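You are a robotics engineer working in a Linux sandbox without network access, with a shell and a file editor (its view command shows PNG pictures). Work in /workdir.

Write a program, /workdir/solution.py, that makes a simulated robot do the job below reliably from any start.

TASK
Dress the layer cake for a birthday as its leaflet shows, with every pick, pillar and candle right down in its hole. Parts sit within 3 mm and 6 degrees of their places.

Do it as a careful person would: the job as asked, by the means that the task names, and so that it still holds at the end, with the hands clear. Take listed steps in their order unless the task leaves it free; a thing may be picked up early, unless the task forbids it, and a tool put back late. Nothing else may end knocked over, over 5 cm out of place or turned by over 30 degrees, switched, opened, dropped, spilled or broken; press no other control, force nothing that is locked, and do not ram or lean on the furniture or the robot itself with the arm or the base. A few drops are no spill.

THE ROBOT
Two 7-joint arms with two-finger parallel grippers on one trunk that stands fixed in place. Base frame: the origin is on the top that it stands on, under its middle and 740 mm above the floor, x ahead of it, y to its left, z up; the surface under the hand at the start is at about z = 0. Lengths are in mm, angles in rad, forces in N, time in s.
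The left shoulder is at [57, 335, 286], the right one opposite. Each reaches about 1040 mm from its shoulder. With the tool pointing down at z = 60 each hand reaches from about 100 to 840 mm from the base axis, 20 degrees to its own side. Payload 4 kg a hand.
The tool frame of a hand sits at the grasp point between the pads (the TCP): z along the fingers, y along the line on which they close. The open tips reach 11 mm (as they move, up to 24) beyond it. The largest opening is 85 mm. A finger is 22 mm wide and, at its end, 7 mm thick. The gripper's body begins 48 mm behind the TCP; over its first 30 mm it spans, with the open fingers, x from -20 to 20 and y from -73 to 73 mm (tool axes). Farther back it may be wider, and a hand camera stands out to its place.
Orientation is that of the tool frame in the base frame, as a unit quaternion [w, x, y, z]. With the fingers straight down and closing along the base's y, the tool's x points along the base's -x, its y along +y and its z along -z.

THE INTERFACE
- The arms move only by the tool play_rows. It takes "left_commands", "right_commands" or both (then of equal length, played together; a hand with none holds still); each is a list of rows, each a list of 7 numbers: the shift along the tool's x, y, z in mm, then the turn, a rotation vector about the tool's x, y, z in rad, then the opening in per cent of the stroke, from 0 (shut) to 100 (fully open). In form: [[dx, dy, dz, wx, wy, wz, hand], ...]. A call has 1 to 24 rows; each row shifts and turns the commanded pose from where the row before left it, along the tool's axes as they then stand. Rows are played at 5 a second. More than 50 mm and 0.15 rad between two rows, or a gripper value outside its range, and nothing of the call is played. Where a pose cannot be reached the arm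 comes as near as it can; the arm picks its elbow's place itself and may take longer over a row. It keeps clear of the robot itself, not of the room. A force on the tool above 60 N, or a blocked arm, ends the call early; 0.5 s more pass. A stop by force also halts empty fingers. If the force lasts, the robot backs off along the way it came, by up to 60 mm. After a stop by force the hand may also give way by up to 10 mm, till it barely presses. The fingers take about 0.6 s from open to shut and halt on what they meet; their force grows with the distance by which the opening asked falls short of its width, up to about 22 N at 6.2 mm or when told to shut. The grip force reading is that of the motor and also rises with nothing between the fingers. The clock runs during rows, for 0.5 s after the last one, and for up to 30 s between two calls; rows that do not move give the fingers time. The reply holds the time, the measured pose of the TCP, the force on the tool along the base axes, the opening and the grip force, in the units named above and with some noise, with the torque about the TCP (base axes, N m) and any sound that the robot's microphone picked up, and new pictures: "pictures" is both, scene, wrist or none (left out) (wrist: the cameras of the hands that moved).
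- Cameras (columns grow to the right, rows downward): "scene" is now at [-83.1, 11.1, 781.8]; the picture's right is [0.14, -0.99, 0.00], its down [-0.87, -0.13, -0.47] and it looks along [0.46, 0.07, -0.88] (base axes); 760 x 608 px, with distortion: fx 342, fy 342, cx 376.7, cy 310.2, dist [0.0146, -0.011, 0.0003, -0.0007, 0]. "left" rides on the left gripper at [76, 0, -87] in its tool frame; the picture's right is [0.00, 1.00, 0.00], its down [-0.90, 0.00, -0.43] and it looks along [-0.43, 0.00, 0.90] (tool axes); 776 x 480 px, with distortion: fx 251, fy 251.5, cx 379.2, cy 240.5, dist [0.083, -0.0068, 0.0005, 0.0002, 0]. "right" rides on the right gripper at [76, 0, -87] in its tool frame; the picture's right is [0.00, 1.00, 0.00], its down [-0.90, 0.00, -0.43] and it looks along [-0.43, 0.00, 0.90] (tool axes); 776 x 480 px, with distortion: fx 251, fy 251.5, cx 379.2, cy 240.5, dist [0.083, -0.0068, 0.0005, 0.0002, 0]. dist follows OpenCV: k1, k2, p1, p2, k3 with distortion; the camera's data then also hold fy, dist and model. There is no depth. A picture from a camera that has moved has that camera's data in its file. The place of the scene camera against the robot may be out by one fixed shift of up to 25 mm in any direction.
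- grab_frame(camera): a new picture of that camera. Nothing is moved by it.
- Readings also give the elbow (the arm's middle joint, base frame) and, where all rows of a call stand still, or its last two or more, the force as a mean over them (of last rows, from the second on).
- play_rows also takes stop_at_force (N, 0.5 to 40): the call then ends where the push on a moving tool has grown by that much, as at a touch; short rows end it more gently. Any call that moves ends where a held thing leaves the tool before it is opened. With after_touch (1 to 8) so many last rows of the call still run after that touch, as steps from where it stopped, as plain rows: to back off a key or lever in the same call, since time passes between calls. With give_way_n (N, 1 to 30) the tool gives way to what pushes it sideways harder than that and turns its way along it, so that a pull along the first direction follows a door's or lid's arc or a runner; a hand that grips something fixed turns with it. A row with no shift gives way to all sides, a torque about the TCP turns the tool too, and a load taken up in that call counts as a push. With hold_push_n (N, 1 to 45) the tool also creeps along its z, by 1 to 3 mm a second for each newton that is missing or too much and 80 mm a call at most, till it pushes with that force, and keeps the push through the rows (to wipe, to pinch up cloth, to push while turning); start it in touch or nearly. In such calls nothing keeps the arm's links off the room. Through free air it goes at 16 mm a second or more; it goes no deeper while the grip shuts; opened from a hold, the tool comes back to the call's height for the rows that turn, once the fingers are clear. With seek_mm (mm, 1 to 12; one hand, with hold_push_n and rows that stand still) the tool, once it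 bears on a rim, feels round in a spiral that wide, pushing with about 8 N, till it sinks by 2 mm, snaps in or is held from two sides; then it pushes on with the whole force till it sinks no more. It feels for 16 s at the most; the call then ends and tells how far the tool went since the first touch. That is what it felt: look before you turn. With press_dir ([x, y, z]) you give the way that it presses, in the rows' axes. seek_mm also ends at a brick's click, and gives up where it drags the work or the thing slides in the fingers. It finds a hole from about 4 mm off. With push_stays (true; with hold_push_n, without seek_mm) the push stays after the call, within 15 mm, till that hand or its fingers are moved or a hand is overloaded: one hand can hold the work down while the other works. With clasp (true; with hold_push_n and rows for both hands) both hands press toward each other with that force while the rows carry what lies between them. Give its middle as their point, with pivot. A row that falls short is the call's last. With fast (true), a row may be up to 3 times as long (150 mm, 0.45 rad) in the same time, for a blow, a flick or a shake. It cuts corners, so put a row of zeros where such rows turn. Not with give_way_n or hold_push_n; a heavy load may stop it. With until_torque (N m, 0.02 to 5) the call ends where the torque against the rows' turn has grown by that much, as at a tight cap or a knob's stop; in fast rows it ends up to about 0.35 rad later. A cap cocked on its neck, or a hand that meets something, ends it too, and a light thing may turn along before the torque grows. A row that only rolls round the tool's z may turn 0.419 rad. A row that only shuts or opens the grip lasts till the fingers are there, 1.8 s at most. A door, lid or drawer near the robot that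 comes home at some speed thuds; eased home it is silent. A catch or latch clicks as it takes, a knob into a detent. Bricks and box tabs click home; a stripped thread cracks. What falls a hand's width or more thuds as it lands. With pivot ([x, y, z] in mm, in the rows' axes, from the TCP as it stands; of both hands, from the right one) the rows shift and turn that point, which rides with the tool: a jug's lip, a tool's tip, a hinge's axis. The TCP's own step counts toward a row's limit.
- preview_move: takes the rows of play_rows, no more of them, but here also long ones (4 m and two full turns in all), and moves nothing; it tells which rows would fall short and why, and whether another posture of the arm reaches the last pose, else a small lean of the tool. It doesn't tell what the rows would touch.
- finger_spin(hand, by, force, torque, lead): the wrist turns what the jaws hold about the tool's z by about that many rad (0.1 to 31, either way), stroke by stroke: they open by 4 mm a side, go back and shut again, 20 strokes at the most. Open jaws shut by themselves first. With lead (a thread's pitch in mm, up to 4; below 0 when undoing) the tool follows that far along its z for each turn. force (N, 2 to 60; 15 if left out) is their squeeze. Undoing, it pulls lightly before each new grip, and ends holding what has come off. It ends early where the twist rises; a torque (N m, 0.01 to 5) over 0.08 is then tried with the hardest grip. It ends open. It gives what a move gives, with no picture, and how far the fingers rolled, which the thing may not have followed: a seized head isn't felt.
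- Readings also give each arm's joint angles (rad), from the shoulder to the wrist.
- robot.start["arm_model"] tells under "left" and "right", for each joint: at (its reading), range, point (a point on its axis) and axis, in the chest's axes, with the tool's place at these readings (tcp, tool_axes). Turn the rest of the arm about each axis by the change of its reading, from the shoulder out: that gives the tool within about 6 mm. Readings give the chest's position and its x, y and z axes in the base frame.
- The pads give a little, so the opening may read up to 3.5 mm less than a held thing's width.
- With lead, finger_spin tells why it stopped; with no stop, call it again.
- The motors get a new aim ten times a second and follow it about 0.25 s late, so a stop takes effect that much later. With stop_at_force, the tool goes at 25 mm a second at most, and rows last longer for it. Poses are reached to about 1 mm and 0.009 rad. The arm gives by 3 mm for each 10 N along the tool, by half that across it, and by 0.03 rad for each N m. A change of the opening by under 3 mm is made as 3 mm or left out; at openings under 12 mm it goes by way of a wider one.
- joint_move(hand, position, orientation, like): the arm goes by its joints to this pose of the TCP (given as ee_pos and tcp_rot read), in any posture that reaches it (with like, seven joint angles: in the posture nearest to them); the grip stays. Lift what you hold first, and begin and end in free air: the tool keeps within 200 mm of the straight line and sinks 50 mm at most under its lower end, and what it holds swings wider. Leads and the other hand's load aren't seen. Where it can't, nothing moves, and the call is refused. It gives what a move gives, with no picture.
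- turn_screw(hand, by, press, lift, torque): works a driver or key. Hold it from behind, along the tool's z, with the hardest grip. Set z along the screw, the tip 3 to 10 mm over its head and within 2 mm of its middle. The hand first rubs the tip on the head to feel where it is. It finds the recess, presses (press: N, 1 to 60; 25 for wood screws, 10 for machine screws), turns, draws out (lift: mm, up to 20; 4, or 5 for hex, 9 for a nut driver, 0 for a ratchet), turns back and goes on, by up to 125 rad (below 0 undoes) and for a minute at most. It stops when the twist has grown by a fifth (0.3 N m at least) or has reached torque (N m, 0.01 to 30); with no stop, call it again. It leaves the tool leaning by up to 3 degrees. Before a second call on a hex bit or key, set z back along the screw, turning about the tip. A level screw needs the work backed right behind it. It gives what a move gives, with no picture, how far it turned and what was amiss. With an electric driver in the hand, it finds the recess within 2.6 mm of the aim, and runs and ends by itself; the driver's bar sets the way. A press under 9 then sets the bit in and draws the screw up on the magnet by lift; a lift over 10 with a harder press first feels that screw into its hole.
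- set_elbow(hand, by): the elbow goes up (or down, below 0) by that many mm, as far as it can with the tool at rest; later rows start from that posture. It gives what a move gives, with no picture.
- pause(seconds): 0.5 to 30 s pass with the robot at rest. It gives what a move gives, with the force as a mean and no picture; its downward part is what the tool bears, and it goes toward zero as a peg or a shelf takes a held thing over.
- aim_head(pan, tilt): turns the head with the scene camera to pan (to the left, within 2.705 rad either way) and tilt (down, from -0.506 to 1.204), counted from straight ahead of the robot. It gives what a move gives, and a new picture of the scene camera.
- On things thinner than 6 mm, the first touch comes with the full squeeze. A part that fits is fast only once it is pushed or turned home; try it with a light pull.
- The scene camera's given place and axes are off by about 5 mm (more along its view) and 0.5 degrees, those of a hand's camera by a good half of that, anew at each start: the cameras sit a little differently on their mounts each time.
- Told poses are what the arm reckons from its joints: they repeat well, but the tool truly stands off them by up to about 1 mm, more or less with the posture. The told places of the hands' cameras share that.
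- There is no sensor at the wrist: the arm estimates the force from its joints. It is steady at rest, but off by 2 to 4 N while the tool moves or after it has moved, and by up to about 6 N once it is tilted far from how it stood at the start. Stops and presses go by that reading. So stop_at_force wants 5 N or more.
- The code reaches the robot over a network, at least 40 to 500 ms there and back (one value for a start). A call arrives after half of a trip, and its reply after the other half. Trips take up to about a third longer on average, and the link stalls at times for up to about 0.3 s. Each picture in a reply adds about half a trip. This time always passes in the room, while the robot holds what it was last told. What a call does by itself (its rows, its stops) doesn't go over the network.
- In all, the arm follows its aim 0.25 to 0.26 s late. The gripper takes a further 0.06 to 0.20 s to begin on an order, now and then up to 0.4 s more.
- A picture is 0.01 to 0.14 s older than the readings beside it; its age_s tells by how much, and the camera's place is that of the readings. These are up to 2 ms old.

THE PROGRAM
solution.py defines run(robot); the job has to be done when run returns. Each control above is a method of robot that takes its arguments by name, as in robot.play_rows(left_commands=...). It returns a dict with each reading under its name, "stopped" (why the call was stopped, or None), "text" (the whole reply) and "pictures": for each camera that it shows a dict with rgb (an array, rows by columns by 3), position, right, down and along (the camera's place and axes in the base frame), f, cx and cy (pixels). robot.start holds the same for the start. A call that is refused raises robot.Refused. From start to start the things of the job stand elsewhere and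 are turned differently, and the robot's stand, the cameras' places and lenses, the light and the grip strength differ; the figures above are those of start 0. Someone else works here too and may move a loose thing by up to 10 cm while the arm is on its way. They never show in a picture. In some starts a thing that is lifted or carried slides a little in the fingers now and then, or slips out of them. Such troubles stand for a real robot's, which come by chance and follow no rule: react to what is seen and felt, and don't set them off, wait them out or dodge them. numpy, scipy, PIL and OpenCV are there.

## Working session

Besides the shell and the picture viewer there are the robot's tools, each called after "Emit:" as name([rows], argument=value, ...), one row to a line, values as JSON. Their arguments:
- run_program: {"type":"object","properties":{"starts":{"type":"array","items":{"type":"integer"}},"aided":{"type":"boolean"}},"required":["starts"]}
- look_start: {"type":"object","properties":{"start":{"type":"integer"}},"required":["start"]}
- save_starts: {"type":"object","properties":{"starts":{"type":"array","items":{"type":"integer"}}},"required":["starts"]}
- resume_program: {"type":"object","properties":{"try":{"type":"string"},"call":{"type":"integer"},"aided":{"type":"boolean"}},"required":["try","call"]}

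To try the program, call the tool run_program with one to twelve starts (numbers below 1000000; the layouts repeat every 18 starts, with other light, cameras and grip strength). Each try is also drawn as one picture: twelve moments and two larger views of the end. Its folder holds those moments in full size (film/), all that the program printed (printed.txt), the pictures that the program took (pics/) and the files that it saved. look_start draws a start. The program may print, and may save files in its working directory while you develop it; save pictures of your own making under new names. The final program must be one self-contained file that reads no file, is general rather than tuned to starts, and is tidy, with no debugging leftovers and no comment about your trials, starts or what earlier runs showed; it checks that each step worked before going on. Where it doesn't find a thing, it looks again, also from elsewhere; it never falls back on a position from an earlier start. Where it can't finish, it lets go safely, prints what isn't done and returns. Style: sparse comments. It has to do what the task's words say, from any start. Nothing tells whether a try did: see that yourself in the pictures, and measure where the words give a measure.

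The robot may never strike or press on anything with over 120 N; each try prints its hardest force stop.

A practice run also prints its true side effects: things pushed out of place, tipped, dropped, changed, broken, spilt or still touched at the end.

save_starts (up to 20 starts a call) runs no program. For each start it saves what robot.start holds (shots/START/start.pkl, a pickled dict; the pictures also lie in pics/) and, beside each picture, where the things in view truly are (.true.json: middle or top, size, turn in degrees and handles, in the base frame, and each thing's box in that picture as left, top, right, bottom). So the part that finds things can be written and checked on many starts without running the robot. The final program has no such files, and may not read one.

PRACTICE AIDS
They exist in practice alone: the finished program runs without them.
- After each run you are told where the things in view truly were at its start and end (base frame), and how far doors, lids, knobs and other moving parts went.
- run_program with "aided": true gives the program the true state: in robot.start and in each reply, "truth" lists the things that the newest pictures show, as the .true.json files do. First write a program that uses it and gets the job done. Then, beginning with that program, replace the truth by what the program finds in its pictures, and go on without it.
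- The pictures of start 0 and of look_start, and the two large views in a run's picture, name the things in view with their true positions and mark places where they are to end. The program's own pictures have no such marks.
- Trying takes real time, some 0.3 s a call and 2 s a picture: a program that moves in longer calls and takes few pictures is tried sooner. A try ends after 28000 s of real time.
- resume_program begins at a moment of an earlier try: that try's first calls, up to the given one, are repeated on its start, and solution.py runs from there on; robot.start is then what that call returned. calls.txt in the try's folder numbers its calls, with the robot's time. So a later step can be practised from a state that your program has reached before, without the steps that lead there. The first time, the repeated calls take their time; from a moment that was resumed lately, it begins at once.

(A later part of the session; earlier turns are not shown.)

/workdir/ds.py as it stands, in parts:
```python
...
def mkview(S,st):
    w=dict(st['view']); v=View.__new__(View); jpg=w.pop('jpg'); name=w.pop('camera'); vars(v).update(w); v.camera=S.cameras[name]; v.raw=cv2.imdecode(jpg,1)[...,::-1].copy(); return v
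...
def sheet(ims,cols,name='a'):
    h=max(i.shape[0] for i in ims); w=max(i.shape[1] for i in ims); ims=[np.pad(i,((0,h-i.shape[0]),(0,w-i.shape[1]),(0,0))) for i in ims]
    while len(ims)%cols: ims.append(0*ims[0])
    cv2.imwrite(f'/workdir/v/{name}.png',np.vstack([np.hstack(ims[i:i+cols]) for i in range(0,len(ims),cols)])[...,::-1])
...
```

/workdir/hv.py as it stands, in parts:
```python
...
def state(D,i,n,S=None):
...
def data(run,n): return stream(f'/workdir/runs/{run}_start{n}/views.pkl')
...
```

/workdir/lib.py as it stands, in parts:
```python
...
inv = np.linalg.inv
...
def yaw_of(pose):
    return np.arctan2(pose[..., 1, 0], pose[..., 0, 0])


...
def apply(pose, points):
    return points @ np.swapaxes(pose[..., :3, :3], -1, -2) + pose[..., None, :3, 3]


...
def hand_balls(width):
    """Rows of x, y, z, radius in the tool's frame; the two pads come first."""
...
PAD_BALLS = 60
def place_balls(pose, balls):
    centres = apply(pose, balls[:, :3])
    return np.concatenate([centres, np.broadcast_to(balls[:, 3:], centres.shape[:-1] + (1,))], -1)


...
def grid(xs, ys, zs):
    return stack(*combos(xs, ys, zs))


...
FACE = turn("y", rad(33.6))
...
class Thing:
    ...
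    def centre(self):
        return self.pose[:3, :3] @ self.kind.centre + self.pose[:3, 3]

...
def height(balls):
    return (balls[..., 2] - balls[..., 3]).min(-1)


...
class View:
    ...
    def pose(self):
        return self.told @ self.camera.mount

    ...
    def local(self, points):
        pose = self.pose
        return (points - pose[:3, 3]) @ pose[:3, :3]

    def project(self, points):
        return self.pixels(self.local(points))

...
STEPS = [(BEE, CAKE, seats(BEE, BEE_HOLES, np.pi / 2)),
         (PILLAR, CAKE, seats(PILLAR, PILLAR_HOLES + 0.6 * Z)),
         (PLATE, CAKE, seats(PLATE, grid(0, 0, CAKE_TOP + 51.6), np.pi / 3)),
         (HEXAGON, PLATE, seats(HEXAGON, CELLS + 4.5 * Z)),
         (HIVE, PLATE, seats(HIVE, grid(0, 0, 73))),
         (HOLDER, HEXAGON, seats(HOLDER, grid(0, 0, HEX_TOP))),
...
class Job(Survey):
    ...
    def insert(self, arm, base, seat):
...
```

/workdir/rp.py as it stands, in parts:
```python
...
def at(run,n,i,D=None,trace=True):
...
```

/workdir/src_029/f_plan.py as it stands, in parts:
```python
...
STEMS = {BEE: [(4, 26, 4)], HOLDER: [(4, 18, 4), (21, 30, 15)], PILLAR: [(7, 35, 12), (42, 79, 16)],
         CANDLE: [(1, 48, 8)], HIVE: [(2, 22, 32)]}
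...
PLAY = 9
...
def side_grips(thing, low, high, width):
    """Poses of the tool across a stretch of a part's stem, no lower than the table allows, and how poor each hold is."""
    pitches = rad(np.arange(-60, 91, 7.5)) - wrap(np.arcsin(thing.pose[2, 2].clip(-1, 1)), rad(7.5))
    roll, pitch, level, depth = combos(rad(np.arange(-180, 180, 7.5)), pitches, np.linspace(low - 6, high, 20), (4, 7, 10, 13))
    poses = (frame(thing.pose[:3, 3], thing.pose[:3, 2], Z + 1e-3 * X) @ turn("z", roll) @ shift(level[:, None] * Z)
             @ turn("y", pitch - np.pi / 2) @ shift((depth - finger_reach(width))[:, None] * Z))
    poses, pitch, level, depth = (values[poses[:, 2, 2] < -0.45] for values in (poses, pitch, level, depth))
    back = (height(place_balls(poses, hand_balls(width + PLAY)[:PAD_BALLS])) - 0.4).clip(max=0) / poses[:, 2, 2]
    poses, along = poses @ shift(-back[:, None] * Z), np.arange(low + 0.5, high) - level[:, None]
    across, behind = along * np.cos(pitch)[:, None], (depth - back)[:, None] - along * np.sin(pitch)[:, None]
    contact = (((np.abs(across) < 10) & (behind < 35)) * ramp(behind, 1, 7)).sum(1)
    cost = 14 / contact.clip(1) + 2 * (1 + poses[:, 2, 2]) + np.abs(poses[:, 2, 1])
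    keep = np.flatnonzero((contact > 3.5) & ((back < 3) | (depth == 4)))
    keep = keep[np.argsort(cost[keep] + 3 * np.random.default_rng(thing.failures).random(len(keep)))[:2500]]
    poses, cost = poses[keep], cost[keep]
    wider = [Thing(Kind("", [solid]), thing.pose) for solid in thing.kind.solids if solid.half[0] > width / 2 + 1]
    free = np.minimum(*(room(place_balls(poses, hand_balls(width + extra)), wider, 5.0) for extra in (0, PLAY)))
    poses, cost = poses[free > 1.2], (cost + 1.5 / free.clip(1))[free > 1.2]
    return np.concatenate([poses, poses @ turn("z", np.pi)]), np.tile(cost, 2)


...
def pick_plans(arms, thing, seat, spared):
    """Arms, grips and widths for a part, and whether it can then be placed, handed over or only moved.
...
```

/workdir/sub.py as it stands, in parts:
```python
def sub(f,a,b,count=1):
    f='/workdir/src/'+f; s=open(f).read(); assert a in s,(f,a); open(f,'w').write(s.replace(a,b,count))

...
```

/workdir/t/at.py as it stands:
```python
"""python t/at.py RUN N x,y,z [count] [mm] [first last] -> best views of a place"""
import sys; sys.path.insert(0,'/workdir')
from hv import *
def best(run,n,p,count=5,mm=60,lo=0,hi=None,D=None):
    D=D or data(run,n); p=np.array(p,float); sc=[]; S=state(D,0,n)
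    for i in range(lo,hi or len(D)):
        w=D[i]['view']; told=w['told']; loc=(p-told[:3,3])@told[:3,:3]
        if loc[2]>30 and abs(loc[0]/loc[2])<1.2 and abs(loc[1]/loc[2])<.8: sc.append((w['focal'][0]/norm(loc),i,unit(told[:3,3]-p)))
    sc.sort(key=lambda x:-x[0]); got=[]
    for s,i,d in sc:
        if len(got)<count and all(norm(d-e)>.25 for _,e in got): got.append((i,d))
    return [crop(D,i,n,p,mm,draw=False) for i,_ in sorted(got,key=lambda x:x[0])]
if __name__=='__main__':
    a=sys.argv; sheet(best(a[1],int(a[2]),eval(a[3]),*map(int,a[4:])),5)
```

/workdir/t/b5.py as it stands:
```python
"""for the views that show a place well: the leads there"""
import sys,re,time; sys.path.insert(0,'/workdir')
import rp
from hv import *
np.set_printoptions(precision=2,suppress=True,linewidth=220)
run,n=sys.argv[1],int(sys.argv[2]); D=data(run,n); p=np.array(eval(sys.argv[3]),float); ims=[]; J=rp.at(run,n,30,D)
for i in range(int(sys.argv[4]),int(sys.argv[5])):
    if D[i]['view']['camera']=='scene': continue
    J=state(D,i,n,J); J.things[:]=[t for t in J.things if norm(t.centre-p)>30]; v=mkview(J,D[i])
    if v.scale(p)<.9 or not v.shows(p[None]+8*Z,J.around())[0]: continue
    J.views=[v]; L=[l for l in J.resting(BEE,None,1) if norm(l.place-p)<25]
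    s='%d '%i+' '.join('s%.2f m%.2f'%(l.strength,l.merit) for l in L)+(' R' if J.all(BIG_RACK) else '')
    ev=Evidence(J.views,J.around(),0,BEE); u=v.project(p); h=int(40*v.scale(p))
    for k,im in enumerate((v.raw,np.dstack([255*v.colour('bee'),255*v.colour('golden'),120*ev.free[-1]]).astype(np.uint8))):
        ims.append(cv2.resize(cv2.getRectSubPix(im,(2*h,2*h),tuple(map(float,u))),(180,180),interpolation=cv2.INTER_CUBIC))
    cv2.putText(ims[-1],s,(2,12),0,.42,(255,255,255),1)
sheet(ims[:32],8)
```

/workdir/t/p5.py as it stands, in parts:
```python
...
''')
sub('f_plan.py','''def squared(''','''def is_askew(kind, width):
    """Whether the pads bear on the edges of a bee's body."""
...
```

```bash
cd /workdir && python - <<'EOF'
from sub import *
sub('f_plan.py','hand_balls(width + PLAY)[:PAD_BALLS])) - 0.4)','hand_balls(width + PLAY)[:PAD_BALLS])) - 0.8)')
EOF
python build.py dev && rm -rf src_030 && cp -r src src_030 && diff -r src_029 src | head -80; python - <<'EOF'
import sys; sys.path.insert(0,'/workdir')
import rp,time
from hv import *
D=data('029',135); J=rp.at('029',135,104,D)
for t in J.things:
    if t.kind in STEMS and not t.placed and t.level==0:
        t0=time.time(); seat=J.cake.pose@STEPS[0][2][0]
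        p=next(pick_plans(J.arms,t,seat,None),None)
        print(t.kind.name,t.centre.round(),p and (p[0].name,p[2],p[3],height(place_balls(p[1],hand_balls(p[2]+PLAY))).round(2)),round(time.time()-t0,1))
EOF
```

```text
diff -r src_029/c_things.py src/c_things.py
88,89c88,89
<            dots=[(apply(BEE_BODY, lathe((-9, 4), (0, 5), (9, 4), sides=4)), "bee", 1),
<                  (grid(0, 0, np.arange(3, 30, 2.5)), "white", 1)], symmetry=2)
---
>            dots=[(apply(BEE_BODY, lathe((-9, 4), (0, 5), (9, 4), sides=4)), "near bee", 1),
>                  (grid(0, 0, np.arange(3, 30, 2.5)), "white", 0.7)], symmetry=2)
119a120,122
> RACK_TOPS = {kind: Kind("rack's top", [Solid(shift(2 * kind.centre), kind.bounds.half * [1, 1, 0])])
>              for kind in (BIG_RACK, SMALL_RACK)}
> SMALL_PARTS = (BEE, HOLDER, PILLAR, CANDLE)
diff -r src_029/d_view.py src/d_view.py
116a117,118
>         bee = (ramp(cv2.GaussianBlur(golden, (0, 0), 1.8 * scale), 0.1, 0.45)
>                * ramp(cv2.GaussianBlur(stripes, (0, 0), 2.5 * scale), 0.03, 0.2))
121,122c123,124
<                 "bee": ramp(cv2.GaussianBlur(golden, (0, 0), 1.8 * scale), 0.1, 0.45)
<                 * ramp(cv2.GaussianBlur(stripes, (0, 0), 2.5 * scale), 0.03, 0.2),
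---
>                 "bee": bee,
>                 "near bee": ramp(cv2.GaussianBlur(bee, (0, 0), 3 * scale), 0.05, 0.3),
287c289
<     """What some views tell about the places that the known things above a level leave free."""
---
>     """What some views tell about the places that the known things above a level leave free.
289,290c291,296
<     def __init__(self, views, things, level=0):
<         self.views, self.free = views, [view.cover([thing for thing in things if thing.centre[2] > level]) for view in views]
---
>     A small part that is sought also shows in front of a rack's side."""
> 
>     def __init__(self, views, things, level=0, sought=None):
>         screens = [Thing(RACK_TOPS.get(thing.kind, thing.kind), thing.pose) if sought in SMALL_PARTS else thing
>                    for thing in things if thing.centre[2] > level]
>         self.views, self.free = views, [view.cover(screens) for view in views]
396c402
<     if kind in (BEE, HOLDER, PILLAR, CANDLE) and found[0][0] < 0.6:
---
>     if kind in SMALL_PARTS and found[0][0] < 0.6:
diff -r src_029/f_plan.py src/f_plan.py
50c50
<     back = (height(place_balls(poses, hand_balls(width + PLAY)[:PAD_BALLS])) - 0.4).clip(max=0) / poses[:, 2, 2]
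---
>     back = (height(place_balls(poses, hand_balls(width + PLAY)[:PAD_BALLS])) - 0.8).clip(max=0) / poses[:, 2, 2]
diff -r src_029/g_survey.py src/g_survey.py
222c222
<         evidence = Evidence(self.views, things, floor.level)
---
>         evidence = Evidence(self.views, things, floor.level, kind)
272c272
<         weight = 1e-4 + np.exp(-(Evidence(self.views, self.around()).sharpness(points).max(0) / 0.45) ** 2)
---
>         weight = 1e-4 + np.exp(-(Evidence(self.views, self.around(), sought=BEE).sharpness(points).max(0) / 0.45) ** 2)
342c342,343
<         unmoved = agreement(thing.kind, thing.pose, view, things)[0] > -0.3 or self.has_outline(thing, view)
---
>         outlined = self.has_outline(thing, view)
>         unmoved = outlined or agreement(thing.kind, thing.pose, view, things)[0] > -0.3
344c345,346
<         merit, pose = identify(thing.kind, thing.spot, thing.level, Evidence(views, things, thing.level), things, [thing.pose])
---
>         evidence = Evidence(views, things, thing.level, thing.kind)
>         merit, pose = identify(thing.kind, thing.spot, thing.level, evidence, things, [thing.pose])
348c350
<         return merit > 0.28
---
>         return merit > 0.28 or outlined
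362c364
<         thing.merit = max((match + vote) / 2, familiar * (thing.merit - 0.03))
---
>         thing.merit = max(min((match + vote) / 2, match), familiar * (thing.merit - 0.03))
diff -r src_029/h_job.py src/h_job.py
413c413
<                     job.insist(lambda: job.mount(kind, base, seat), 35)
---
>                     job.insist(lambda: job.mount(kind, base, seat), 45)
hive [ 250. -263.   17.] ('left', 32, 'move', np.float64(5.81)) 1.0
bee [477. 114.  18.] ('right', 4, 'move', np.float64(18.46)) 0.3
bee [259.  73.   6.] None 0.1
pillar [393. 110.  11.] ('right', 12, 'hand over', np.float64(4.49)) 0.3
holder [162. -71.   8.] ('left', 4, 'move', np.float64(0.8)) 0.2
pillar [450. 361.  11.] ('left', 12, 'hand over', np.float64(2.57)) 0.3
holder [ 423. -322.    8.] ('right', 4, 'move', np.float64(0.8)) 0.1
holder [ 436. -402.    7.] ('right', 4, 'move', np.float64(1.01)) 0.1
bee [214. 317.  10.] ('right', 16, 'move', np.float64(3.61)) 0.0
bee [334. 299.  10.] None 0.1
```

Emit:
run_program(starts=[153,148,149,151,158,161], aided=true)

```text
start 153: the program ran to its end; ended at 3837 s after 1688 calls; force stops 0; side effects: none; picture: runs/030_start153/film.png
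truly, at the start (base frame, mm): layer cake middle [335.0, -40.0, 39.0], turned -90.0 degrees; cake pillar middle [449.0, 362.0, 11.0], turned -136.0 degrees; cake pillar middle [357.0, 215.0, 50.0], turned -90.0 degrees; cake pillar middle [392.0, 111.0, 11.0], turned -87.0 degrees; honeycomb plate middle [460.0, 215.0, 37.0], turned -90.0 degrees; hexagon cake middle [91.0, -47.0, 18.0], turned 3.0 degrees; candle holder middle [434.0, -402.0, 8.0], turned -63.0 degrees; birthday candle middle [367.0, -246.0, 36.0], turned -95.0 degrees; hexagon cake middle [119.0, -204.0, 18.0], turned -95.0 degrees; candle holder middle [162.0, -71.0, 8.0], turned -2.0 degrees; birthday candle middle [363.0, -296.0, 36.0], turned -95.0 degrees; hexagon cake middle [272.0, -419.0, 18.0], turned 177.0 degrees; candle holder middle [422.0, -322.0, 8.0], turned 115.0 degrees; birthday candle middle [359.0, -346.0, 36.0], turned -95.0 degrees; sugar bee middle [331.0, 299.0, 9.0], turned -1.0 degrees; sugar bee middle [476.0, 115.0, 19.0], turned 117.0 degrees
truly, at the end (base frame, mm): layer cake middle [335.0, -40.0, 39.0], turned -90.0 degrees; cake pillar middle [381.0, -40.0, 87.0], turned 46.0 degrees; cake pillar middle [312.0, -80.0, 87.0], turned -72.0 degrees; honeycomb plate middle [335.0, -40.0, 157.0], turned -90.0 degrees; hexagon cake middle [356.0, -76.0, 152.0], turned 150.0 degrees; candle holder middle [355.0, -6.0, 169.0], turned 174.0 degrees; birthday candle middle [355.0, -6.0, 203.0], turned -15.0 degrees; hexagon cake middle [355.0, -6.0, 152.0], turned -150.0 degrees; candle holder middle [294.0, -40.0, 169.0], turned 9.0 degrees; birthday candle middle [294.0, -40.0, 203.0], turned -132.0 degrees; hexagon cake middle [294.0, -40.0, 152.0], turned 90.0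 degrees; candle holder middle [357.0, -76.0, 169.0], turned 119.0 degrees; birthday candle middle [357.0, -75.0, 203.0], turned -43.0 degrees; sugar bee middle [255.0, -86.0, 75.0], turned 120.0 degrees; sugar bee middle [335.0, 52.0, 75.0], turned 0.0 degrees; sugar bee middle [335.0, -132.0, 75.0], turned 0.0 degrees

start 148: the program ran to its end; ended at 2033 s after 1411 calls; force stops 0; side effects: none; picture: runs/030_start148/film.png
truly, at the start (base frame, mm): layer cake middle [345.0, 77.0, 39.0], turned 180.0 degrees; cake pillar middle [468.0, 436.0, 11.0], turned 92.0 degrees; cake pillar middle [357.0, 315.0, 50.0], turned -90.0 degrees; cake pillar middle [357.0, 260.0, 50.0], turned -90.0 degrees; honeycomb plate middle [460.0, 315.0, 37.0], turned -90.0 degrees; hexagon cake middle [243.0, -112.0, 18.0], turned 88.0 degrees; candle holder middle [503.0, -145.0, 8.0], turned -138.0 degrees; birthday candle middle [436.0, -134.0, 36.0], turned -103.0 degrees; hexagon cake middle [165.0, -118.0, 18.0], turned -101.0 degrees; candle holder middle [511.0, -199.0, 8.0], turned -157.0 degrees; birthday candle middle [425.0, -183.0, 36.0], turned -103.0 degrees; hexagon cake middle [286.0, -328.0, 18.0], turned -99.0 degrees; candle holder middle [383.0, -302.0, 8.0], turned 2.0 degrees; birthday candle middle [414.0, -231.0, 36.0], turned -103.0 degrees; sugar bee middle [262.0, 419.0, 8.0], turned -117.0 degrees; sugar bee middle [73.0, 210.0, 8.0], turned -96.0 degrees
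truly, at the end (base frame, mm): layer cake middle [345.0, 77.0, 39.0], turned 180.0 degrees; honeycomb plate middle [345.0, 76.0, 157.0], turned -180.0 degrees; hexagon cake middle [310.0, 56.0, 152.0], turned -121.0 degrees; candle holder middle [309.0, 56.0, 169.0], turned 178.0 degrees; birthday candle middle [381.0, 55.0, 203.0], turned -42.0 degrees; hexagon cake middle [381.0, 55.0, 152.0], turned -120.0 degrees; candle holder middle [381.0, 55.0, 169.0], turned 25.0 degrees; birthday candle middle [310.0, 56.0, 203.0], turned 1.0 degrees; hexagon cake middle [344.0, 118.0, 152.0], turned 121.0 degrees; candle holder middle [345.0, 119.0, 169.0], turned -11.0 degrees; birthday candle middle [345.0, 119.0, 203.0], turned -169.0 degrees; sugar bee middle [389.0, -3.0, 75.0], turned 29.0 degrees; sugar bee middle [391.0, 155.0, 75.0], turned 150.0 degrees; sugar bee middle [436.0, 76.0, 75.0], turned -90.0 degrees; sugar bee middle [299.0, 156.0, 75.0], turned 29.0 degrees; sugar bee middle [253.0, 78.0, 75.0], turned 89.0 degrees

start 149: the program ran to its end; ended at 2393 s after 1612 calls; force stops 0; side effects: none; picture: runs/030_start149/film.png
truly, at the start (base frame, mm): layer cake middle [285.0, 10.0, 39.0], turned -90.0 degrees; cake pillar middle [319.0, 400.0, 11.0], turned 81.0 degrees; cake pillar middle [307.0, 265.0, 50.0], turned -90.0 degrees; cake pillar middle [336.0, 210.0, 11.0], turned -21.0 degrees; honeycomb plate middle [482.0, 371.0, 37.0], turned 58.0 degrees; hexagon cake middle [126.0, -158.0, 18.0], turned -93.0 degrees; candle holder middle [331.0, -178.0, 8.0], turned 81.0 degrees; birthday candle middle [334.0, -209.0, 36.0], turned -105.0 degrees; hexagon cake middle [24.0, -176.0, 18.0], turned 62.0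 degrees; candle holder middle [311.0, -113.0, 9.0], turned 164.0 degrees; birthday candle middle [322.0, -258.0, 36.0], turned -105.0 degrees; hexagon cake middle [160.0, -330.0, 18.0], turned 0.0 degrees; candle holder middle [233.0, -316.0, 8.0], turned -178.0 degrees; birthday candle middle [309.0, -306.0, 36.0], turned -105.0 degrees; sugar bee middle [242.0, 466.0, 6.0], turned 72.0 degrees; sugar bee middle [122.0, 309.0, 19.0], turned 171.0 degrees
truly, at the end (base frame, mm): layer cake middle [285.0, 10.0, 39.0], turned -90.0 degrees; honeycomb plate middle [285.0, 9.0, 157.0], turned 30.0 degrees; hexagon cake middle [244.0, 9.0, 152.0], turned -90.0 degrees; candle holder middle [244.0, 8.0, 169.0], turned 130.0 degrees; birthday candle middle [307.0, 45.0, 203.0], turned -7.0 degrees; hexagon cake middle [307.0, 45.0, 152.0], turned 90.0 degrees; candle holder middle [305.0, -28.0, 169.0], turned 97.0 degrees; birthday candle middle [245.0, 8.0, 203.0], turned -145.0 degrees; hexagon cake middle [306.0, -28.0, 152.0], turned -90.0 degrees; candle holder middle [307.0, 45.0, 169.0], turned -87.0 degrees; birthday candle middle [305.0, -28.0, 203.0], turned -165.0 degrees; sugar bee middle [365.0, 56.0, 75.0], turned 120.0 degrees; sugar bee middle [364.0, -36.0, 75.0], turned -120.0 degrees; sugar bee middle [285.0, -82.0, 75.0], turned 180.0 degrees; sugar bee middle [205.0, 56.0, 75.0], turned 60.0 degrees; sugar bee middle [285.0, 101.0, 75.0], turned 0.0 degrees

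start 151: the program ran to its end; ended at 3172 s after 1670 calls; force stops 0; side effects: none; picture: runs/030_start151/film.png
truly, at the start (base frame, mm): layer cake middle [335.0, 60.0, 39.0], turned -90.0 degrees; cake pillar middle [357.0, 370.0, 50.0], turned -90.0 degrees; cake pillar middle [357.0, 315.0, 50.0], turned -90.0 degrees; cake pillar middle [357.0, 260.0, 50.0], turned -90.0 degrees; honeycomb plate middle [549.0, 326.0, 37.0], turned 37.0 degrees; hexagon cake middle [206.0, -117.0, 18.0], turned -82.0 degrees; candle holder middle [334.0, -90.0, 7.0], turned 168.0 degrees; birthday candle middle [376.0, -135.0, 36.0], turned -95.0 degrees; hexagon cake middle [155.0, -244.0, 18.0], turned -80.0 degrees; candle holder middle [267.0, -364.0, 8.0], turned 11.0 degrees; birthday candle middle [371.0, -185.0, 36.0], turned -95.0 degrees; hexagon cake middle [115.0, -164.0, 18.0], turned -100.0 degrees; candle holder middle [163.0, 37.0, 8.0], turned 166.0 degrees; birthday candle middle [367.0, -235.0, 36.0], turned -95.0 degrees; sugar bee middle [187.0, 429.0, 8.0], turned -139.0 degrees; sugar bee middle [329.0, 442.0, 8.0], turned 11.0 degrees
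truly, at the end (base frame, mm): layer cake middle [335.0, 60.0, 39.0], turned -90.0 degrees; honeycomb plate middle [334.0, 59.0, 157.0], turned 30.0 degrees; hexagon cake middle [294.0, 59.0, 152.0], turned 90.0 degrees; candle holder middle [295.0, 59.0, 169.0], turned -65.0 degrees; birthday candle middle [355.0, 95.0, 203.0], turned -75.0 degrees; hexagon cake middle [355.0, 24.0, 152.0], turned 90.0 degrees; candle holder middle [354.0, 24.0, 169.0], turned -150.0 degrees; birthday candle middle [355.0, 24.0, 203.0], turned -60.0 degrees; hexagon cake middle [355.0, 95.0, 152.0], turned 150.0 degrees; candle holder middle [355.0, 95.0, 169.0], turned -23.0 degrees; birthday candle middle [294.0, 59.0, 203.0], turned -94.0 degrees; sugar bee middle [414.0, 106.0, 75.0], turned -60.0 degrees; sugar bee middle [255.0, 106.0, 75.0], turned -120.0 degrees; sugar bee middle [335.0, 152.0, 75.0], turned 180.0 degrees; sugar bee middle [255.0, 14.0, 75.0], turned 120.0 degrees; sugar bee middle [414.0, 13.0, 75.0], turned -120.0 degrees

start 158: the program ran to its end; ended at 4124 s after 2107 calls; force stops 0; side effects: none; picture: runs/030_start158/film.png
truly, at the start (base frame, mm): layer cake middle [335.0, -40.0, 39.0], turned -90.0 degrees; cake pillar middle [423.0, 361.0, 11.0], turned 161.0 degrees; cake pillar middle [355.0, 219.0, 50.0], turned -88.0 degrees; cake pillar middle [337.0, 117.0, 11.0], turned -80.0 degrees; honeycomb plate middle [475.0, 207.0, 37.0], turned -89.0 degrees; hexagon cake middle [142.0, -183.0, 18.0], turned 116.0 degrees; candle holder middle [435.0, -301.0, 8.0], turned -10.0 degrees; birthday candle middle [375.0, -246.0, 36.0], turned -93.0 degrees; hexagon cake middle [256.0, -319.0, 18.0], turned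 -90.0 degrees; candle holder middle [416.0, -406.0, 8.0], turned 5.0 degrees; birthday candle middle [372.0, -296.0, 36.0], turned -93.0 degrees; hexagon cake middle [266.0, -420.0, 18.0], turned -93.0 degrees; candle holder middle [165.0, -301.0, 8.0], turned 132.0 degrees; birthday candle middle [369.0, -346.0, 36.0], turned -93.0 degrees; sugar bee middle [344.0, 356.0, 8.0], turned 70.0 degrees; sugar bee middle [178.0, -11.0, 6.0], turned -169.0 degrees
truly, at the end (base frame, mm): layer cake middle [335.0, -40.0, 39.0], turned -90.0 degrees; honeycomb plate middle [335.0, -40.0, 157.0], turned -89.0 degrees; hexagon cake middle [356.0, -4.0, 152.0], turned -149.0 degrees; candle holder middle [435.0, -301.0, 8.0], turned -10.0 degrees; birthday candle middle [376.0, -250.0, 36.0], turned -95.0 degrees; hexagon cake middle [320.0, -189.0, 24.0], turned 166.0 degrees; candle holder middle [416.0, -406.0, 8.0], turned 5.0 degrees; birthday candle middle [372.0, -300.0, 36.0], turned -94.0 degrees; hexagon cake middle [294.0, -40.0, 152.0], turned -29.0 degrees; candle holder middle [165.0, -301.0, 8.0], turned 132.0 degrees; birthday candle middle [369.0, -350.0, 36.0], turned -92.0 degrees; sugar bee middle [255.0, -87.0, 75.0], turned -60.0 degrees; sugar bee middle [335.0, -132.0, 75.0], turned -54.0 degrees; sugar bee middle [334.0, 52.0, 75.0], turned -180.0 degrees; sugar bee middle [256.0, 6.0, 75.0], turned 60.0 degrees; sugar bee middle [534.0, 101.0, 7.0], turned 173.0 degrees
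Not done: hexagon cake, hive, holder, candle (no hexagon cake is to be seen).

start 161: the program ran to its end; ended at 2531 s after 1633 calls; force stops 0; side effects: none; picture: runs/030_start161/film.png
truly, at the start (base frame, mm): layer cake middle [335.0, 10.0, 39.0], turned -90.0 degrees; cake pillar middle [388.0, 357.0, 11.0], turned 94.0 degrees; cake pillar middle [445.0, 355.0, 11.0], turned 147.0 degrees; cake pillar middle [414.0, 189.0, 11.0], turned -14.0 degrees; honeycomb plate middle [558.0, 321.0, 37.0], turned -159.0 degrees; hexagon cake middle [196.0, -162.0, 18.0], turned -97.0 degrees; candle holder middle [178.0, -252.0, 8.0], turned 48.0 degrees; birthday candle middle [411.0, -209.0, 36.0], turned -100.0 degrees; hexagon cake middle [269.0, -252.0, 18.0], turned -95.0 degrees; candle holder middle [167.0, -64.0, 8.0], turned 101.0 degrees; birthday candle middle [402.0, -259.0, 36.0], turned -100.0 degrees; hexagon cake middle [84.0, -237.0, 18.0], turned 87.0 degrees; candle holder middle [470.0, -324.0, 8.0], turned -155.0 degrees; birthday candle middle [393.0, -308.0, 36.0], turned -100.0 degrees; sugar bee middle [154.0, 188.0, 8.0], turned -131.0 degrees; sugar bee middle [310.0, 401.0, 8.0], turned -153.0 degrees
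truly, at the end (base frame, mm): layer cake middle [335.0, 10.0, 39.0], turned -90.0 degrees; honeycomb plate middle [334.0, 9.0, 157.0], turned 150.0 degrees; hexagon cake middle [355.0, -27.0, 152.0], turned -30.0 degrees; candle holder middle [294.0, 10.0, 169.0], turned 143.0 degrees; birthday candle middle [355.0, 43.0, 203.0], turned -93.0 degrees; hexagon cake middle [294.0, 9.0, 152.0], turned 150.0 degrees; candle holder middle [355.0, 44.0, 169.0], turned -22.0 degrees; birthday candle middle [353.0, -27.0, 203.0], turned 144.0 degrees; hexagon cake middle [355.0, 44.0, 152.0], turned 90.0 degrees; candle holder middle [354.0, -27.0, 169.0], turned -69.0 degrees; birthday candle middle [294.0, 10.0, 203.0], turned -19.0 degrees; sugar bee middle [335.0, 102.0, 75.0], turned 0.0 degrees; sugar bee middle [255.0, -36.0, 75.0], turned 120.0 degrees; sugar bee middle [334.0, -82.0, 75.0], turned -180.0 degrees; sugar bee middle [415.0, -36.0, 75.0], turned -120.0 degrees; sugar bee middle [415.0, 56.0, 75.0], turned 120.0 degrees
```

```bash
cd /workdir; grep -E '!!|GAVE|GONE|SOUND|lost|push|REFUSED|SURVEYED|== ' runs/030_start158/log.txt | cut -c1-150 | head -90
```

```text
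 233  90  43 SURVEYED missing ['bee', 'holder'] cpu 59
 408 156  76 == bee at [343.6 354.8   8. ] yaw 70 tilt 90 TRUE [ 0.4  1.2 -0. ] yaw 70.0 tilt 90
 648 297 129 == bee at [144.9 265.7   8. ] yaw 164 tilt 90
 768 376 145 == bee at [259.1 335.6   8. ] yaw 99 tilt 90
 872 449 158 == bee at [177.8 -11.5   5.8] yaw -170 tilt 79 TRUE [0.2 0.5 0.2] yaw -169.0 tilt 79
 881 453 159   push bee left [ 0.2  0.3 -0.9] [-26.4  98.5   0. ]
 896 460 160 !!  the left arm did not get there: stopped in row 18 (left hand): the force on the tool changed by as much as was asked; the commanded p
 905 467 163 == bee at [167.1  24.7   8. ] yaw -167 tilt 90 TRUE [ 0.9 -0.7 -2. ] yaw -167.0 tilt 79
1011 542 178 == bee at [201.5 167.4   8. ] yaw 154 tilt 90 TRUE [-1.5 -0.4  0. ] yaw -26.0 tilt 90
1114 616 192 == bee at [528.5  66.2   9.3] yaw -9 tilt 91
1126 620 193   push bee left [ 0.1  0.3 -0.9] [ 0. 46.  0.]
1139 626 194 !!  the bee can't be gripped where it is
1286 699 233 !!  no bee is to be seen
1496 779 272 !!  no bee is to be seen
1670 852 311 !!  no bee is to be seen
1809 919 350 !!  no bee is to be seen
1978 995 389 !!  no bee is to be seen
2148 1067 428 !!  no bee is to be seen
2238 1106 451   lost holder [ 163.2 -300.4    7.6]
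2291 1133 467 !!  no bee is to be seen
2298 1136 467 GAVE UP no bee is to be seen
2349 1159 480   lost holder [ 163.4 -301.     7.6]
2358 1163 482   lost holder [ 433.2 -301.9    7.6]
2397 1183 494 == pillar at [421.9 359.8  10.9] yaw -109 tilt 91 TRUE [1.1 1.2 0.1] yaw 161.0 tilt 91
2501 1258 509 == pillar at [336.2 115.9  10.9] yaw 10 tilt 91 TRUE [0.8 1.1 0.1] yaw -80.0 tilt 91
2519 1263 510   push pillar right [ 0.3  0.1 -0.9] [ 50.2 -13.5   0. ]
2534 1271 511 !!  the pillar can't be gripped where it is
2543 1277 514 == pillar at [379.6 111.9  10.9] yaw 19 tilt 91 TRUE [-0.6  1.1  0.1] yaw -70.0 tilt 91
2643 1347 529 == pillar at [354.9 217.8  50. ] yaw -0 tilt 0 TRUE [ 0.1  1.2 -0. ] yaw -88.0 tilt 0
2721 1411 539 == plate at [476.3 206.2  36.5] yaw 61 tilt 0 TRUE [-1.3  0.8  0.5] yaw -89.0 tilt 0
2780 1462 548 == hexagon cake at [ 141.1 -182.8   18. ] yaw 27 tilt 0 TRUE [ 0.9 -0.2 -0. ] yaw 116.0 tilt 0
2841 1511 559 == hexagon cake at [ 264.  -421.1   18. ] yaw 57 tilt 0 TRUE [2.  1.1 0. ] yaw -93.0 tilt 0
2910 1558 569 == hexagon cake at [ 254.  -319.3   18. ] yaw 0 tilt 0 TRUE [ 2.   0.3 -0. ] yaw -90.0 tilt 0
2936 1576 572   GONE at [ 254.2 -318.1  135.4] yaw -180 tilt 1
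2936 1576 572 !!  the hexagon cake has left the fingers
2947 1581 575 == hexagon cake at [ 255.8 -320.1   18. ] yaw 1 tilt 0 TRUE [1.2 0.1 0. ] yaw -89.0 tilt 0
2970 1596 578 SOUND heard: thud
2970 1597 579   GONE at [354.5 -74.6 235.2] yaw 120 tilt 0
2970 1597 579 !!  the hexagon cake has left the fingers
3134 1672 618 !!  no hexagon cake is to be seen
3221 1711 639   lost holder [ 415.5 -407.4    7.6]
3294 1743 657 !!  no hexagon cake is to be seen
3458 1813 696 !!  no hexagon cake is to be seen
3619 1884 735 !!  no hexagon cake is to be seen
3789 1959 774 !!  no hexagon cake is to be seen
3945 2029 813 !!  no hexagon cake is to be seen
4115 2104 852 !!  no hexagon cake is to be seen
4123 2107 852 GAVE UP no hexagon cake is to be seen
```

View /workdir/runs/030_start158/film.png

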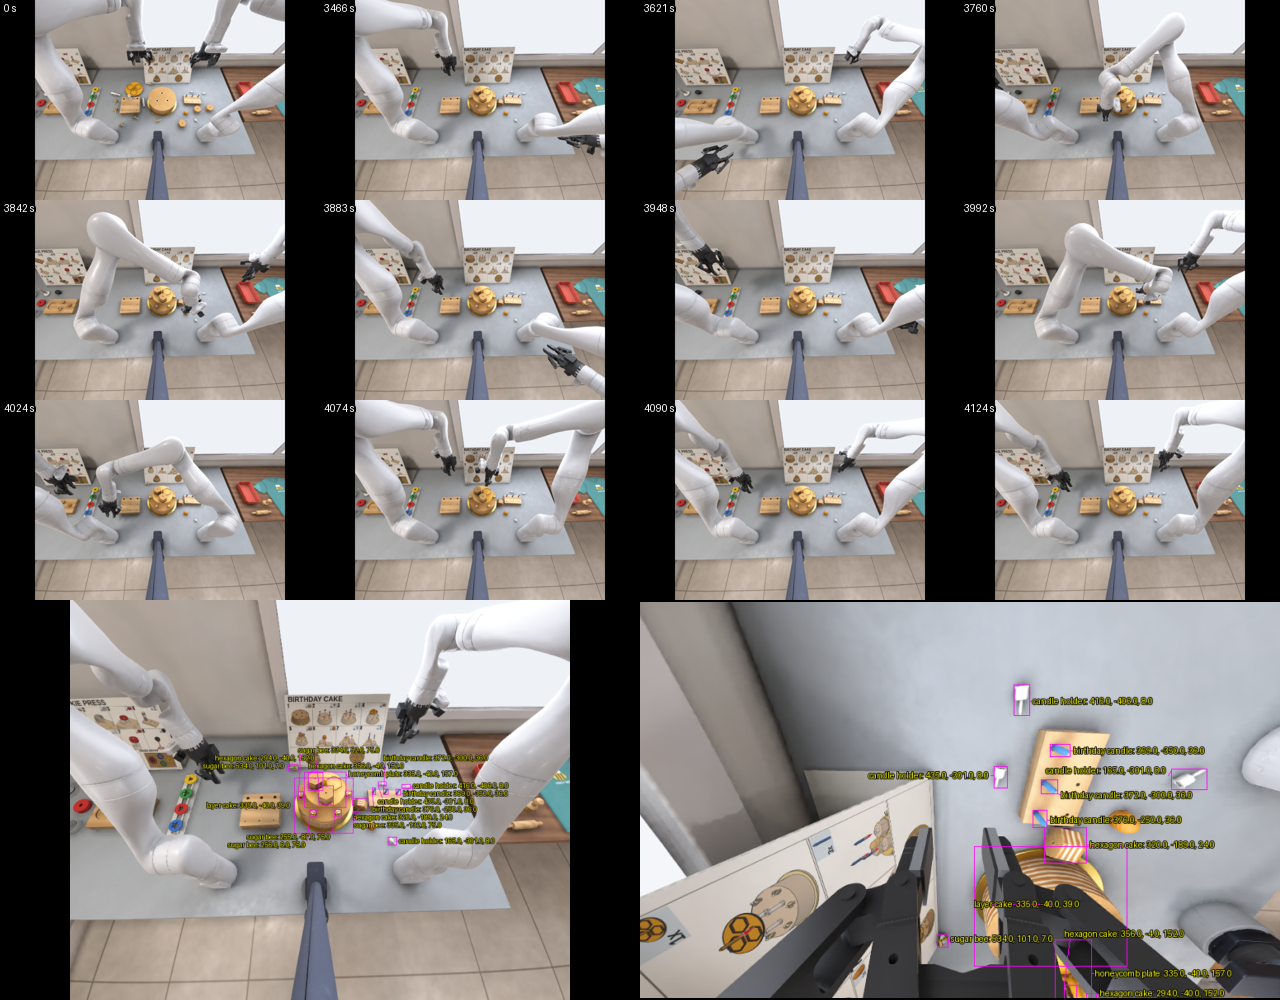

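```bash
cd /workdir && awk '$1>=1100 && $1<1700' runs/030_start158/log.txt | grep -v cake | cut -c1-140 | head -70; python t/at.py 030 158 534,101,7 20 60 190 470
```

```text
1109 611 189    free [ 0.   0.2  0.4  0.3  0.3  0.6  0.5  0.4  0.   0.1  0.   0.1  0.1 -0.2 -0.1  0.1  0.4  0.1  0.1  0.   0.1  0.3  0.5  0.
1112 614 191   side off [-1.5  1.4  0.2]
1112 614 191   seated 0.61 n 67 at [ 333.2 -132.    76.5] yaw -0 tilt 1 TRUE [ 1.8  0.  -1.5] yaw 180.0 tilt 0
1112 614 191   off [-0.1 -0.2 -0.3] [ 0.5 -0.6 -0.2]
1114 616 192 == bee at [528.5  66.2   9.3] yaw -9 tilt 91
1122 619 193   refit bee match 0.84 n 38 vote 0.96 shown 0.91 d [-0.4 -1.1  0. ] [-0.  -0.  -0.4]
1126 620 193   push bee left [ 0.1  0.3 -0.9] [ 0. 46.  0.]
1128 622 194   refit bee match 0.85 n 36 vote 0.97 shown 0.95 d [ 0.1  1.2 -0. ] [ 0.   0.  -0.3]
1132 623 194    settle 0 [ 0.5 -0.2  0.3]
1139 626 194 !!  the bee can't be gripped where it is
1142 629 195   explore [463. 108.   8.] ['bee']
1145 632 197   explore [520.  90.   9.] ['bee']
1149 635 199   cand bee 0.28 [538.  89.  10.] 0.34
1149 635 199   explore [520.  87.   9.] ['bee']
1153 638 201   cand bee 0.2 [404.  -7.  86.] 0.0
1153 638 201   cand bee 0.24 [533.  96.   8.] -0.0
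1153 638 201   cand bee 0.2 [404.  -7.  86.] 0.0
1153 638 201   explore [520.  87.   9.] ['bee']
1161 641 203   explore [382. 324.   8.] ['bee']
1167 644 205   explore [139.  96.   8.] ['bee']
1176 649 207   explore [ 463. -252.    8.] ['bee']
1181 652 209   explore [ 148. -462.    8.] ['bee']
1185 655 211   explore [649. 237.   8.] ['bee']
1196 659 213   explore [ 295. -288.    8.] ['bee']
1206 663 215   anew holder [ 414. -407.    8.] 0.46 -> 0.46 d [-0. -0. -0.] [ 0.  0. -0.]
1206 663 215   explore [  25. -168.    8.] ['bee']
1213 667 217   explore [142. 417.   8.] ['bee']
1232 673 219   explore [580. 129.   8.] ['bee']
1241 678 221   explore [277.  57.  87.] ['bee']
1246 681 223   explore [520.  87.   9.] ['bee']
1252 684 225   explore [ 430. -426.    8.] ['bee']
1258 687 227   anew holder [ 414. -407.    8.] 0.46 -> 0.68 d [ 1.2 -0.1 -0. ] [0.  0.  0.4]
1258 687 227   explore [ 457. -141.    8.] ['bee']
1265 690 229   explore [  43. -540.    8.] ['bee']
1276 694 231   explore [562. 417.   8.] ['bee']
1286 699 233 !!  no bee is to be seen
1289 702 234   cand rack 0.64 [303. 217.  21.] 1.0
1289 702 234   cand plate 0.47 [476. 206.  36.] 1.0
1289 702 234   cand rack 0.41 [ 348. -295.   13.] 1.0
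1289 702 234   cand pillar 0.5 [355. 218.  50.] 1.0
1294 705 236   cand pillar 0.76 [336. 116.  11.] -0.02
1294 705 236   cand holder 0.26 [336.  45.  94.] -1.0
1300 708 238   cand bee 0.25 [334.  51.  75.] 1.0
1300 708 238   cand bee 0.24 [413.   4.  74.] 1.0
1308 711 240   cand bee 0.36 [412.   4.  76.] 0.99
1308 711 240   cand bee 0.36 [412.   4.  76.] 0.99
1308 711 240   cand bee 0.25 [334.  51.  75.] 1.0
1308 711 240   cand holder 0.2 [382. -41.  94.] -1.0
1319 714 242   cand pillar 0.72 [422. 360.  11.] -0.02
1327 717 244   cand hive 0.47 [ 230. -227.   17.] 1.0
1327 717 244   cand candle 0.31 [ 375. -247.   35.] 1.0
1327 717 244   cand candle 0.31 [ 369. -347.   35.] 1.0
1327 717 244   cand candle 0.29 [ 372. -297.   35.] 1.0
1327 717 244   explore [ 372. -296.   55.] ['bee', 'holder', 'candle']
1337 721 246   cand bee 0.32 [ 337. -131.   74.] 0.99
1337 721 246   cand candle 0.43 [ 369. -347.   35.] 1.0
1337 721 246   cand holder 0.43 [ 434. -302.    8.] 0.0
1337 721 246   cand holder 0.43 [ 415. -407.    8.] -0.0
1337 721 246   cand candle 0.41 [ 372. -297.   35.] 1.0
1337 721 246   cand candle 0.39 [ 375. -247.   35.] 1.0
1337 721 246   explore [568. 177.   8.] ['bee', 'holder']
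1346 724 248   cand bee 0.21 [534.  81.  10.] 0.43
1346 724 248   explore [520.  87.   9.] ['bee', 'holder']
1350 727 250   cand bee 0.44 [412.   7.  75.] 1.0
1350 727 250   cand bee 0.27 [536.  83.  10.] 0.34
1350 727 250   explore [520.  87.   9.] ['bee', 'holder']
1369 735 252   cand bee 0.44 [412.   7.  75.] 1.0
1369 735 252   explore [ 169. -300.    7.] ['bee', 'holder']
1389 741 254   anew hive [ 230. -227.   17.] 0.47 -> 0.60 d [-1.4  0.6 -0. ] [0.  0.  1.3]
1389 741 254   cand holder 0.64 [ 163. -301.    8.] 0.0
```

View /workdir/v/a.png

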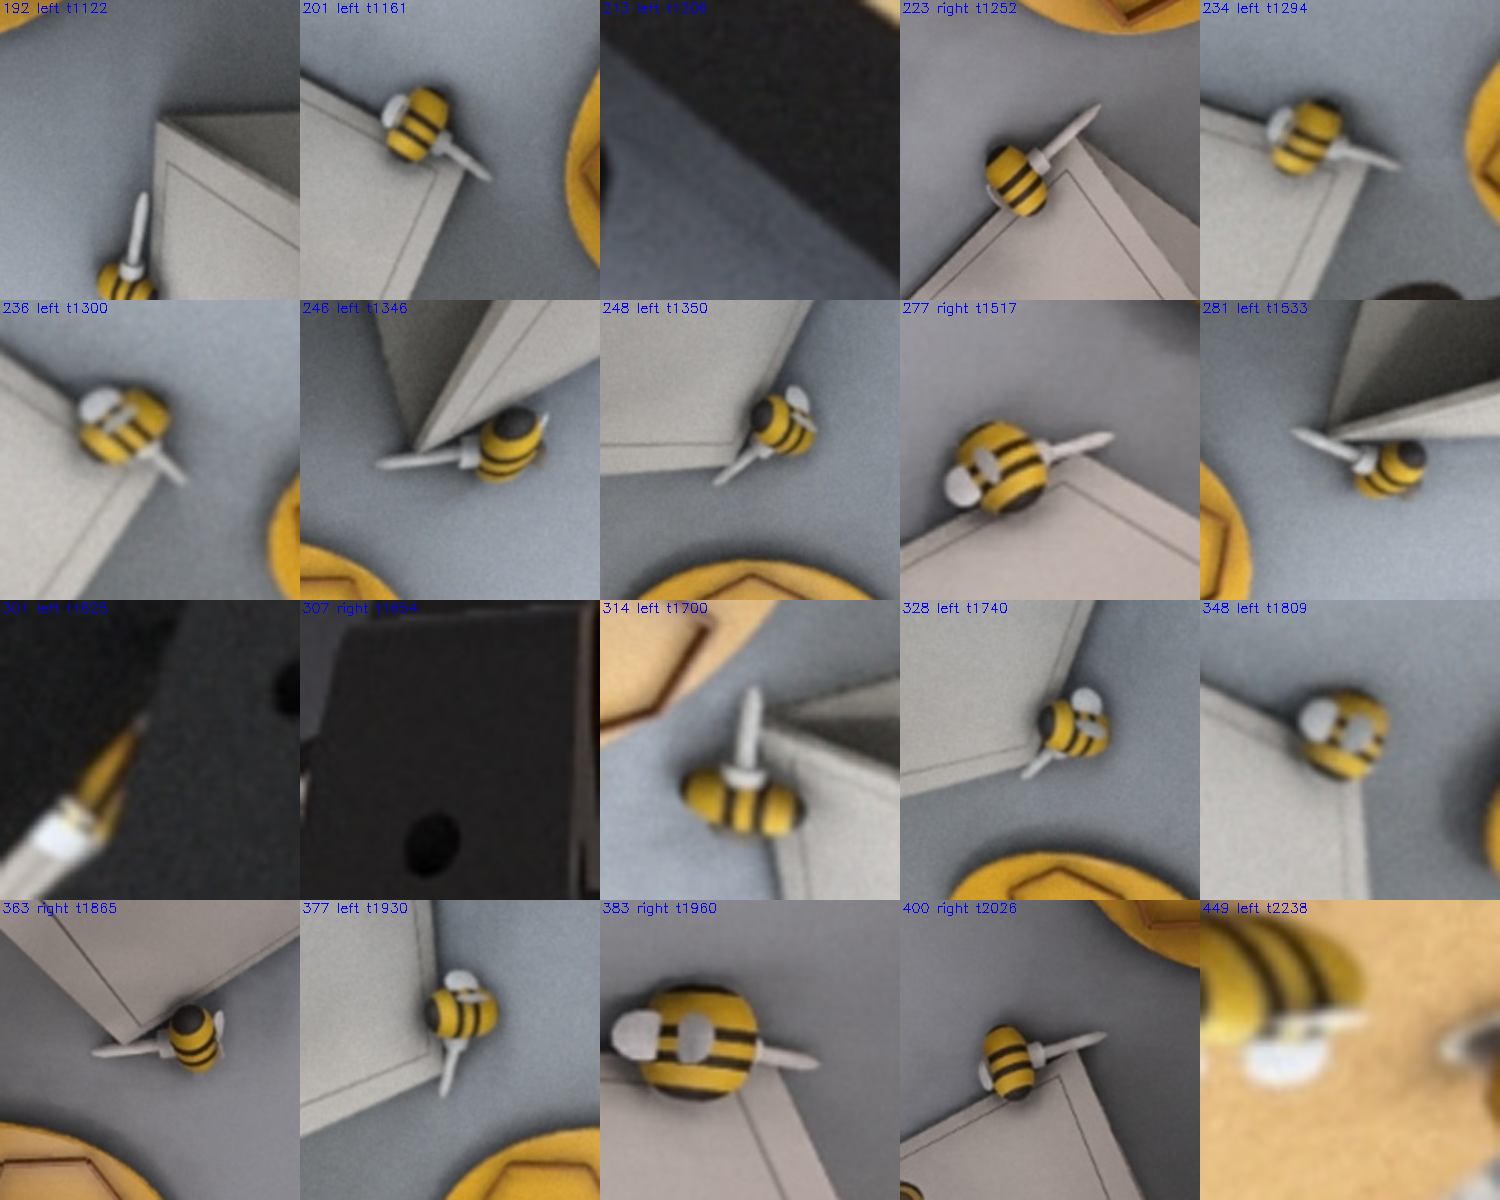

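```bash
cd /workdir && python t/b5.py 030 158 530,92,9 195 420; grep -n "table\|leaflet" runs/030_start158/log.txt | head
```

```text
8:  61  31  15   table [ -58.1 -669.7    0. ] [424.  608.1   0. ]
```

View /workdir/v/a.png

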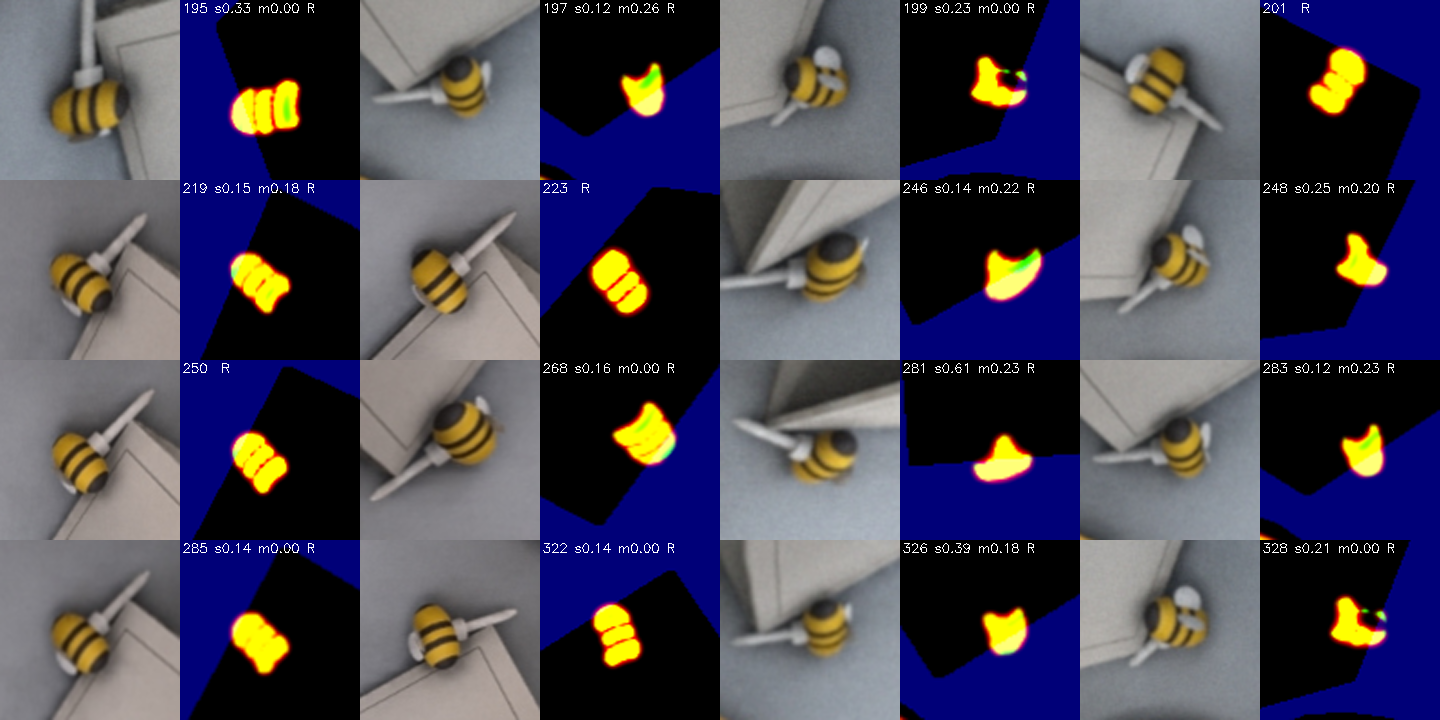

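```bash
cd /workdir && cat > t/lf.py <<'EOF'
"""leaflet outline on the views that show it"""
import sys; sys.path.insert(0,'/workdir')
from hv import *
run,n=sys.argv[1],int(sys.argv[2]); D=data(run,n); S=state(D,30,n); L=S.leaflet; print(L.pose[:3,3],np.degrees(yaw_of(L.pose)),(inv(L.pose)@S.cake.pose)[:3,3])
ims=[]
for i in map(int,sys.argv[3:]):
    v=mkview(S,D[i]); im=v.raw.copy()
    P=apply(L.pose@FACE,np.vstack([grid(0,np.linspace(-210,210,100),(0,297)),grid(0,(-210,210),np.linspace(0,297,80))]))
    P=P[v.local(P)[:,2]>20]
    for a in v.project(P): 
        if np.abs(a).max()<2000: cv2.circle(im,tuple((a*16).round().astype(int).tolist()),12,(255,0,0),-1,cv2.LINE_AA,4)
    cv2.putText(im,str(i),(2,14),0,.5,(0,0,255),1); ims.append(cv2.resize(im,(776,480)))
sheet(ims,2)
EOF
python t/lf.py 030 158 13 2 8 195 201 223
```

```text
[ 533.33 -102.35    0.31] 2.9064455273528376 [-195.5    71.5    -0.42]
```

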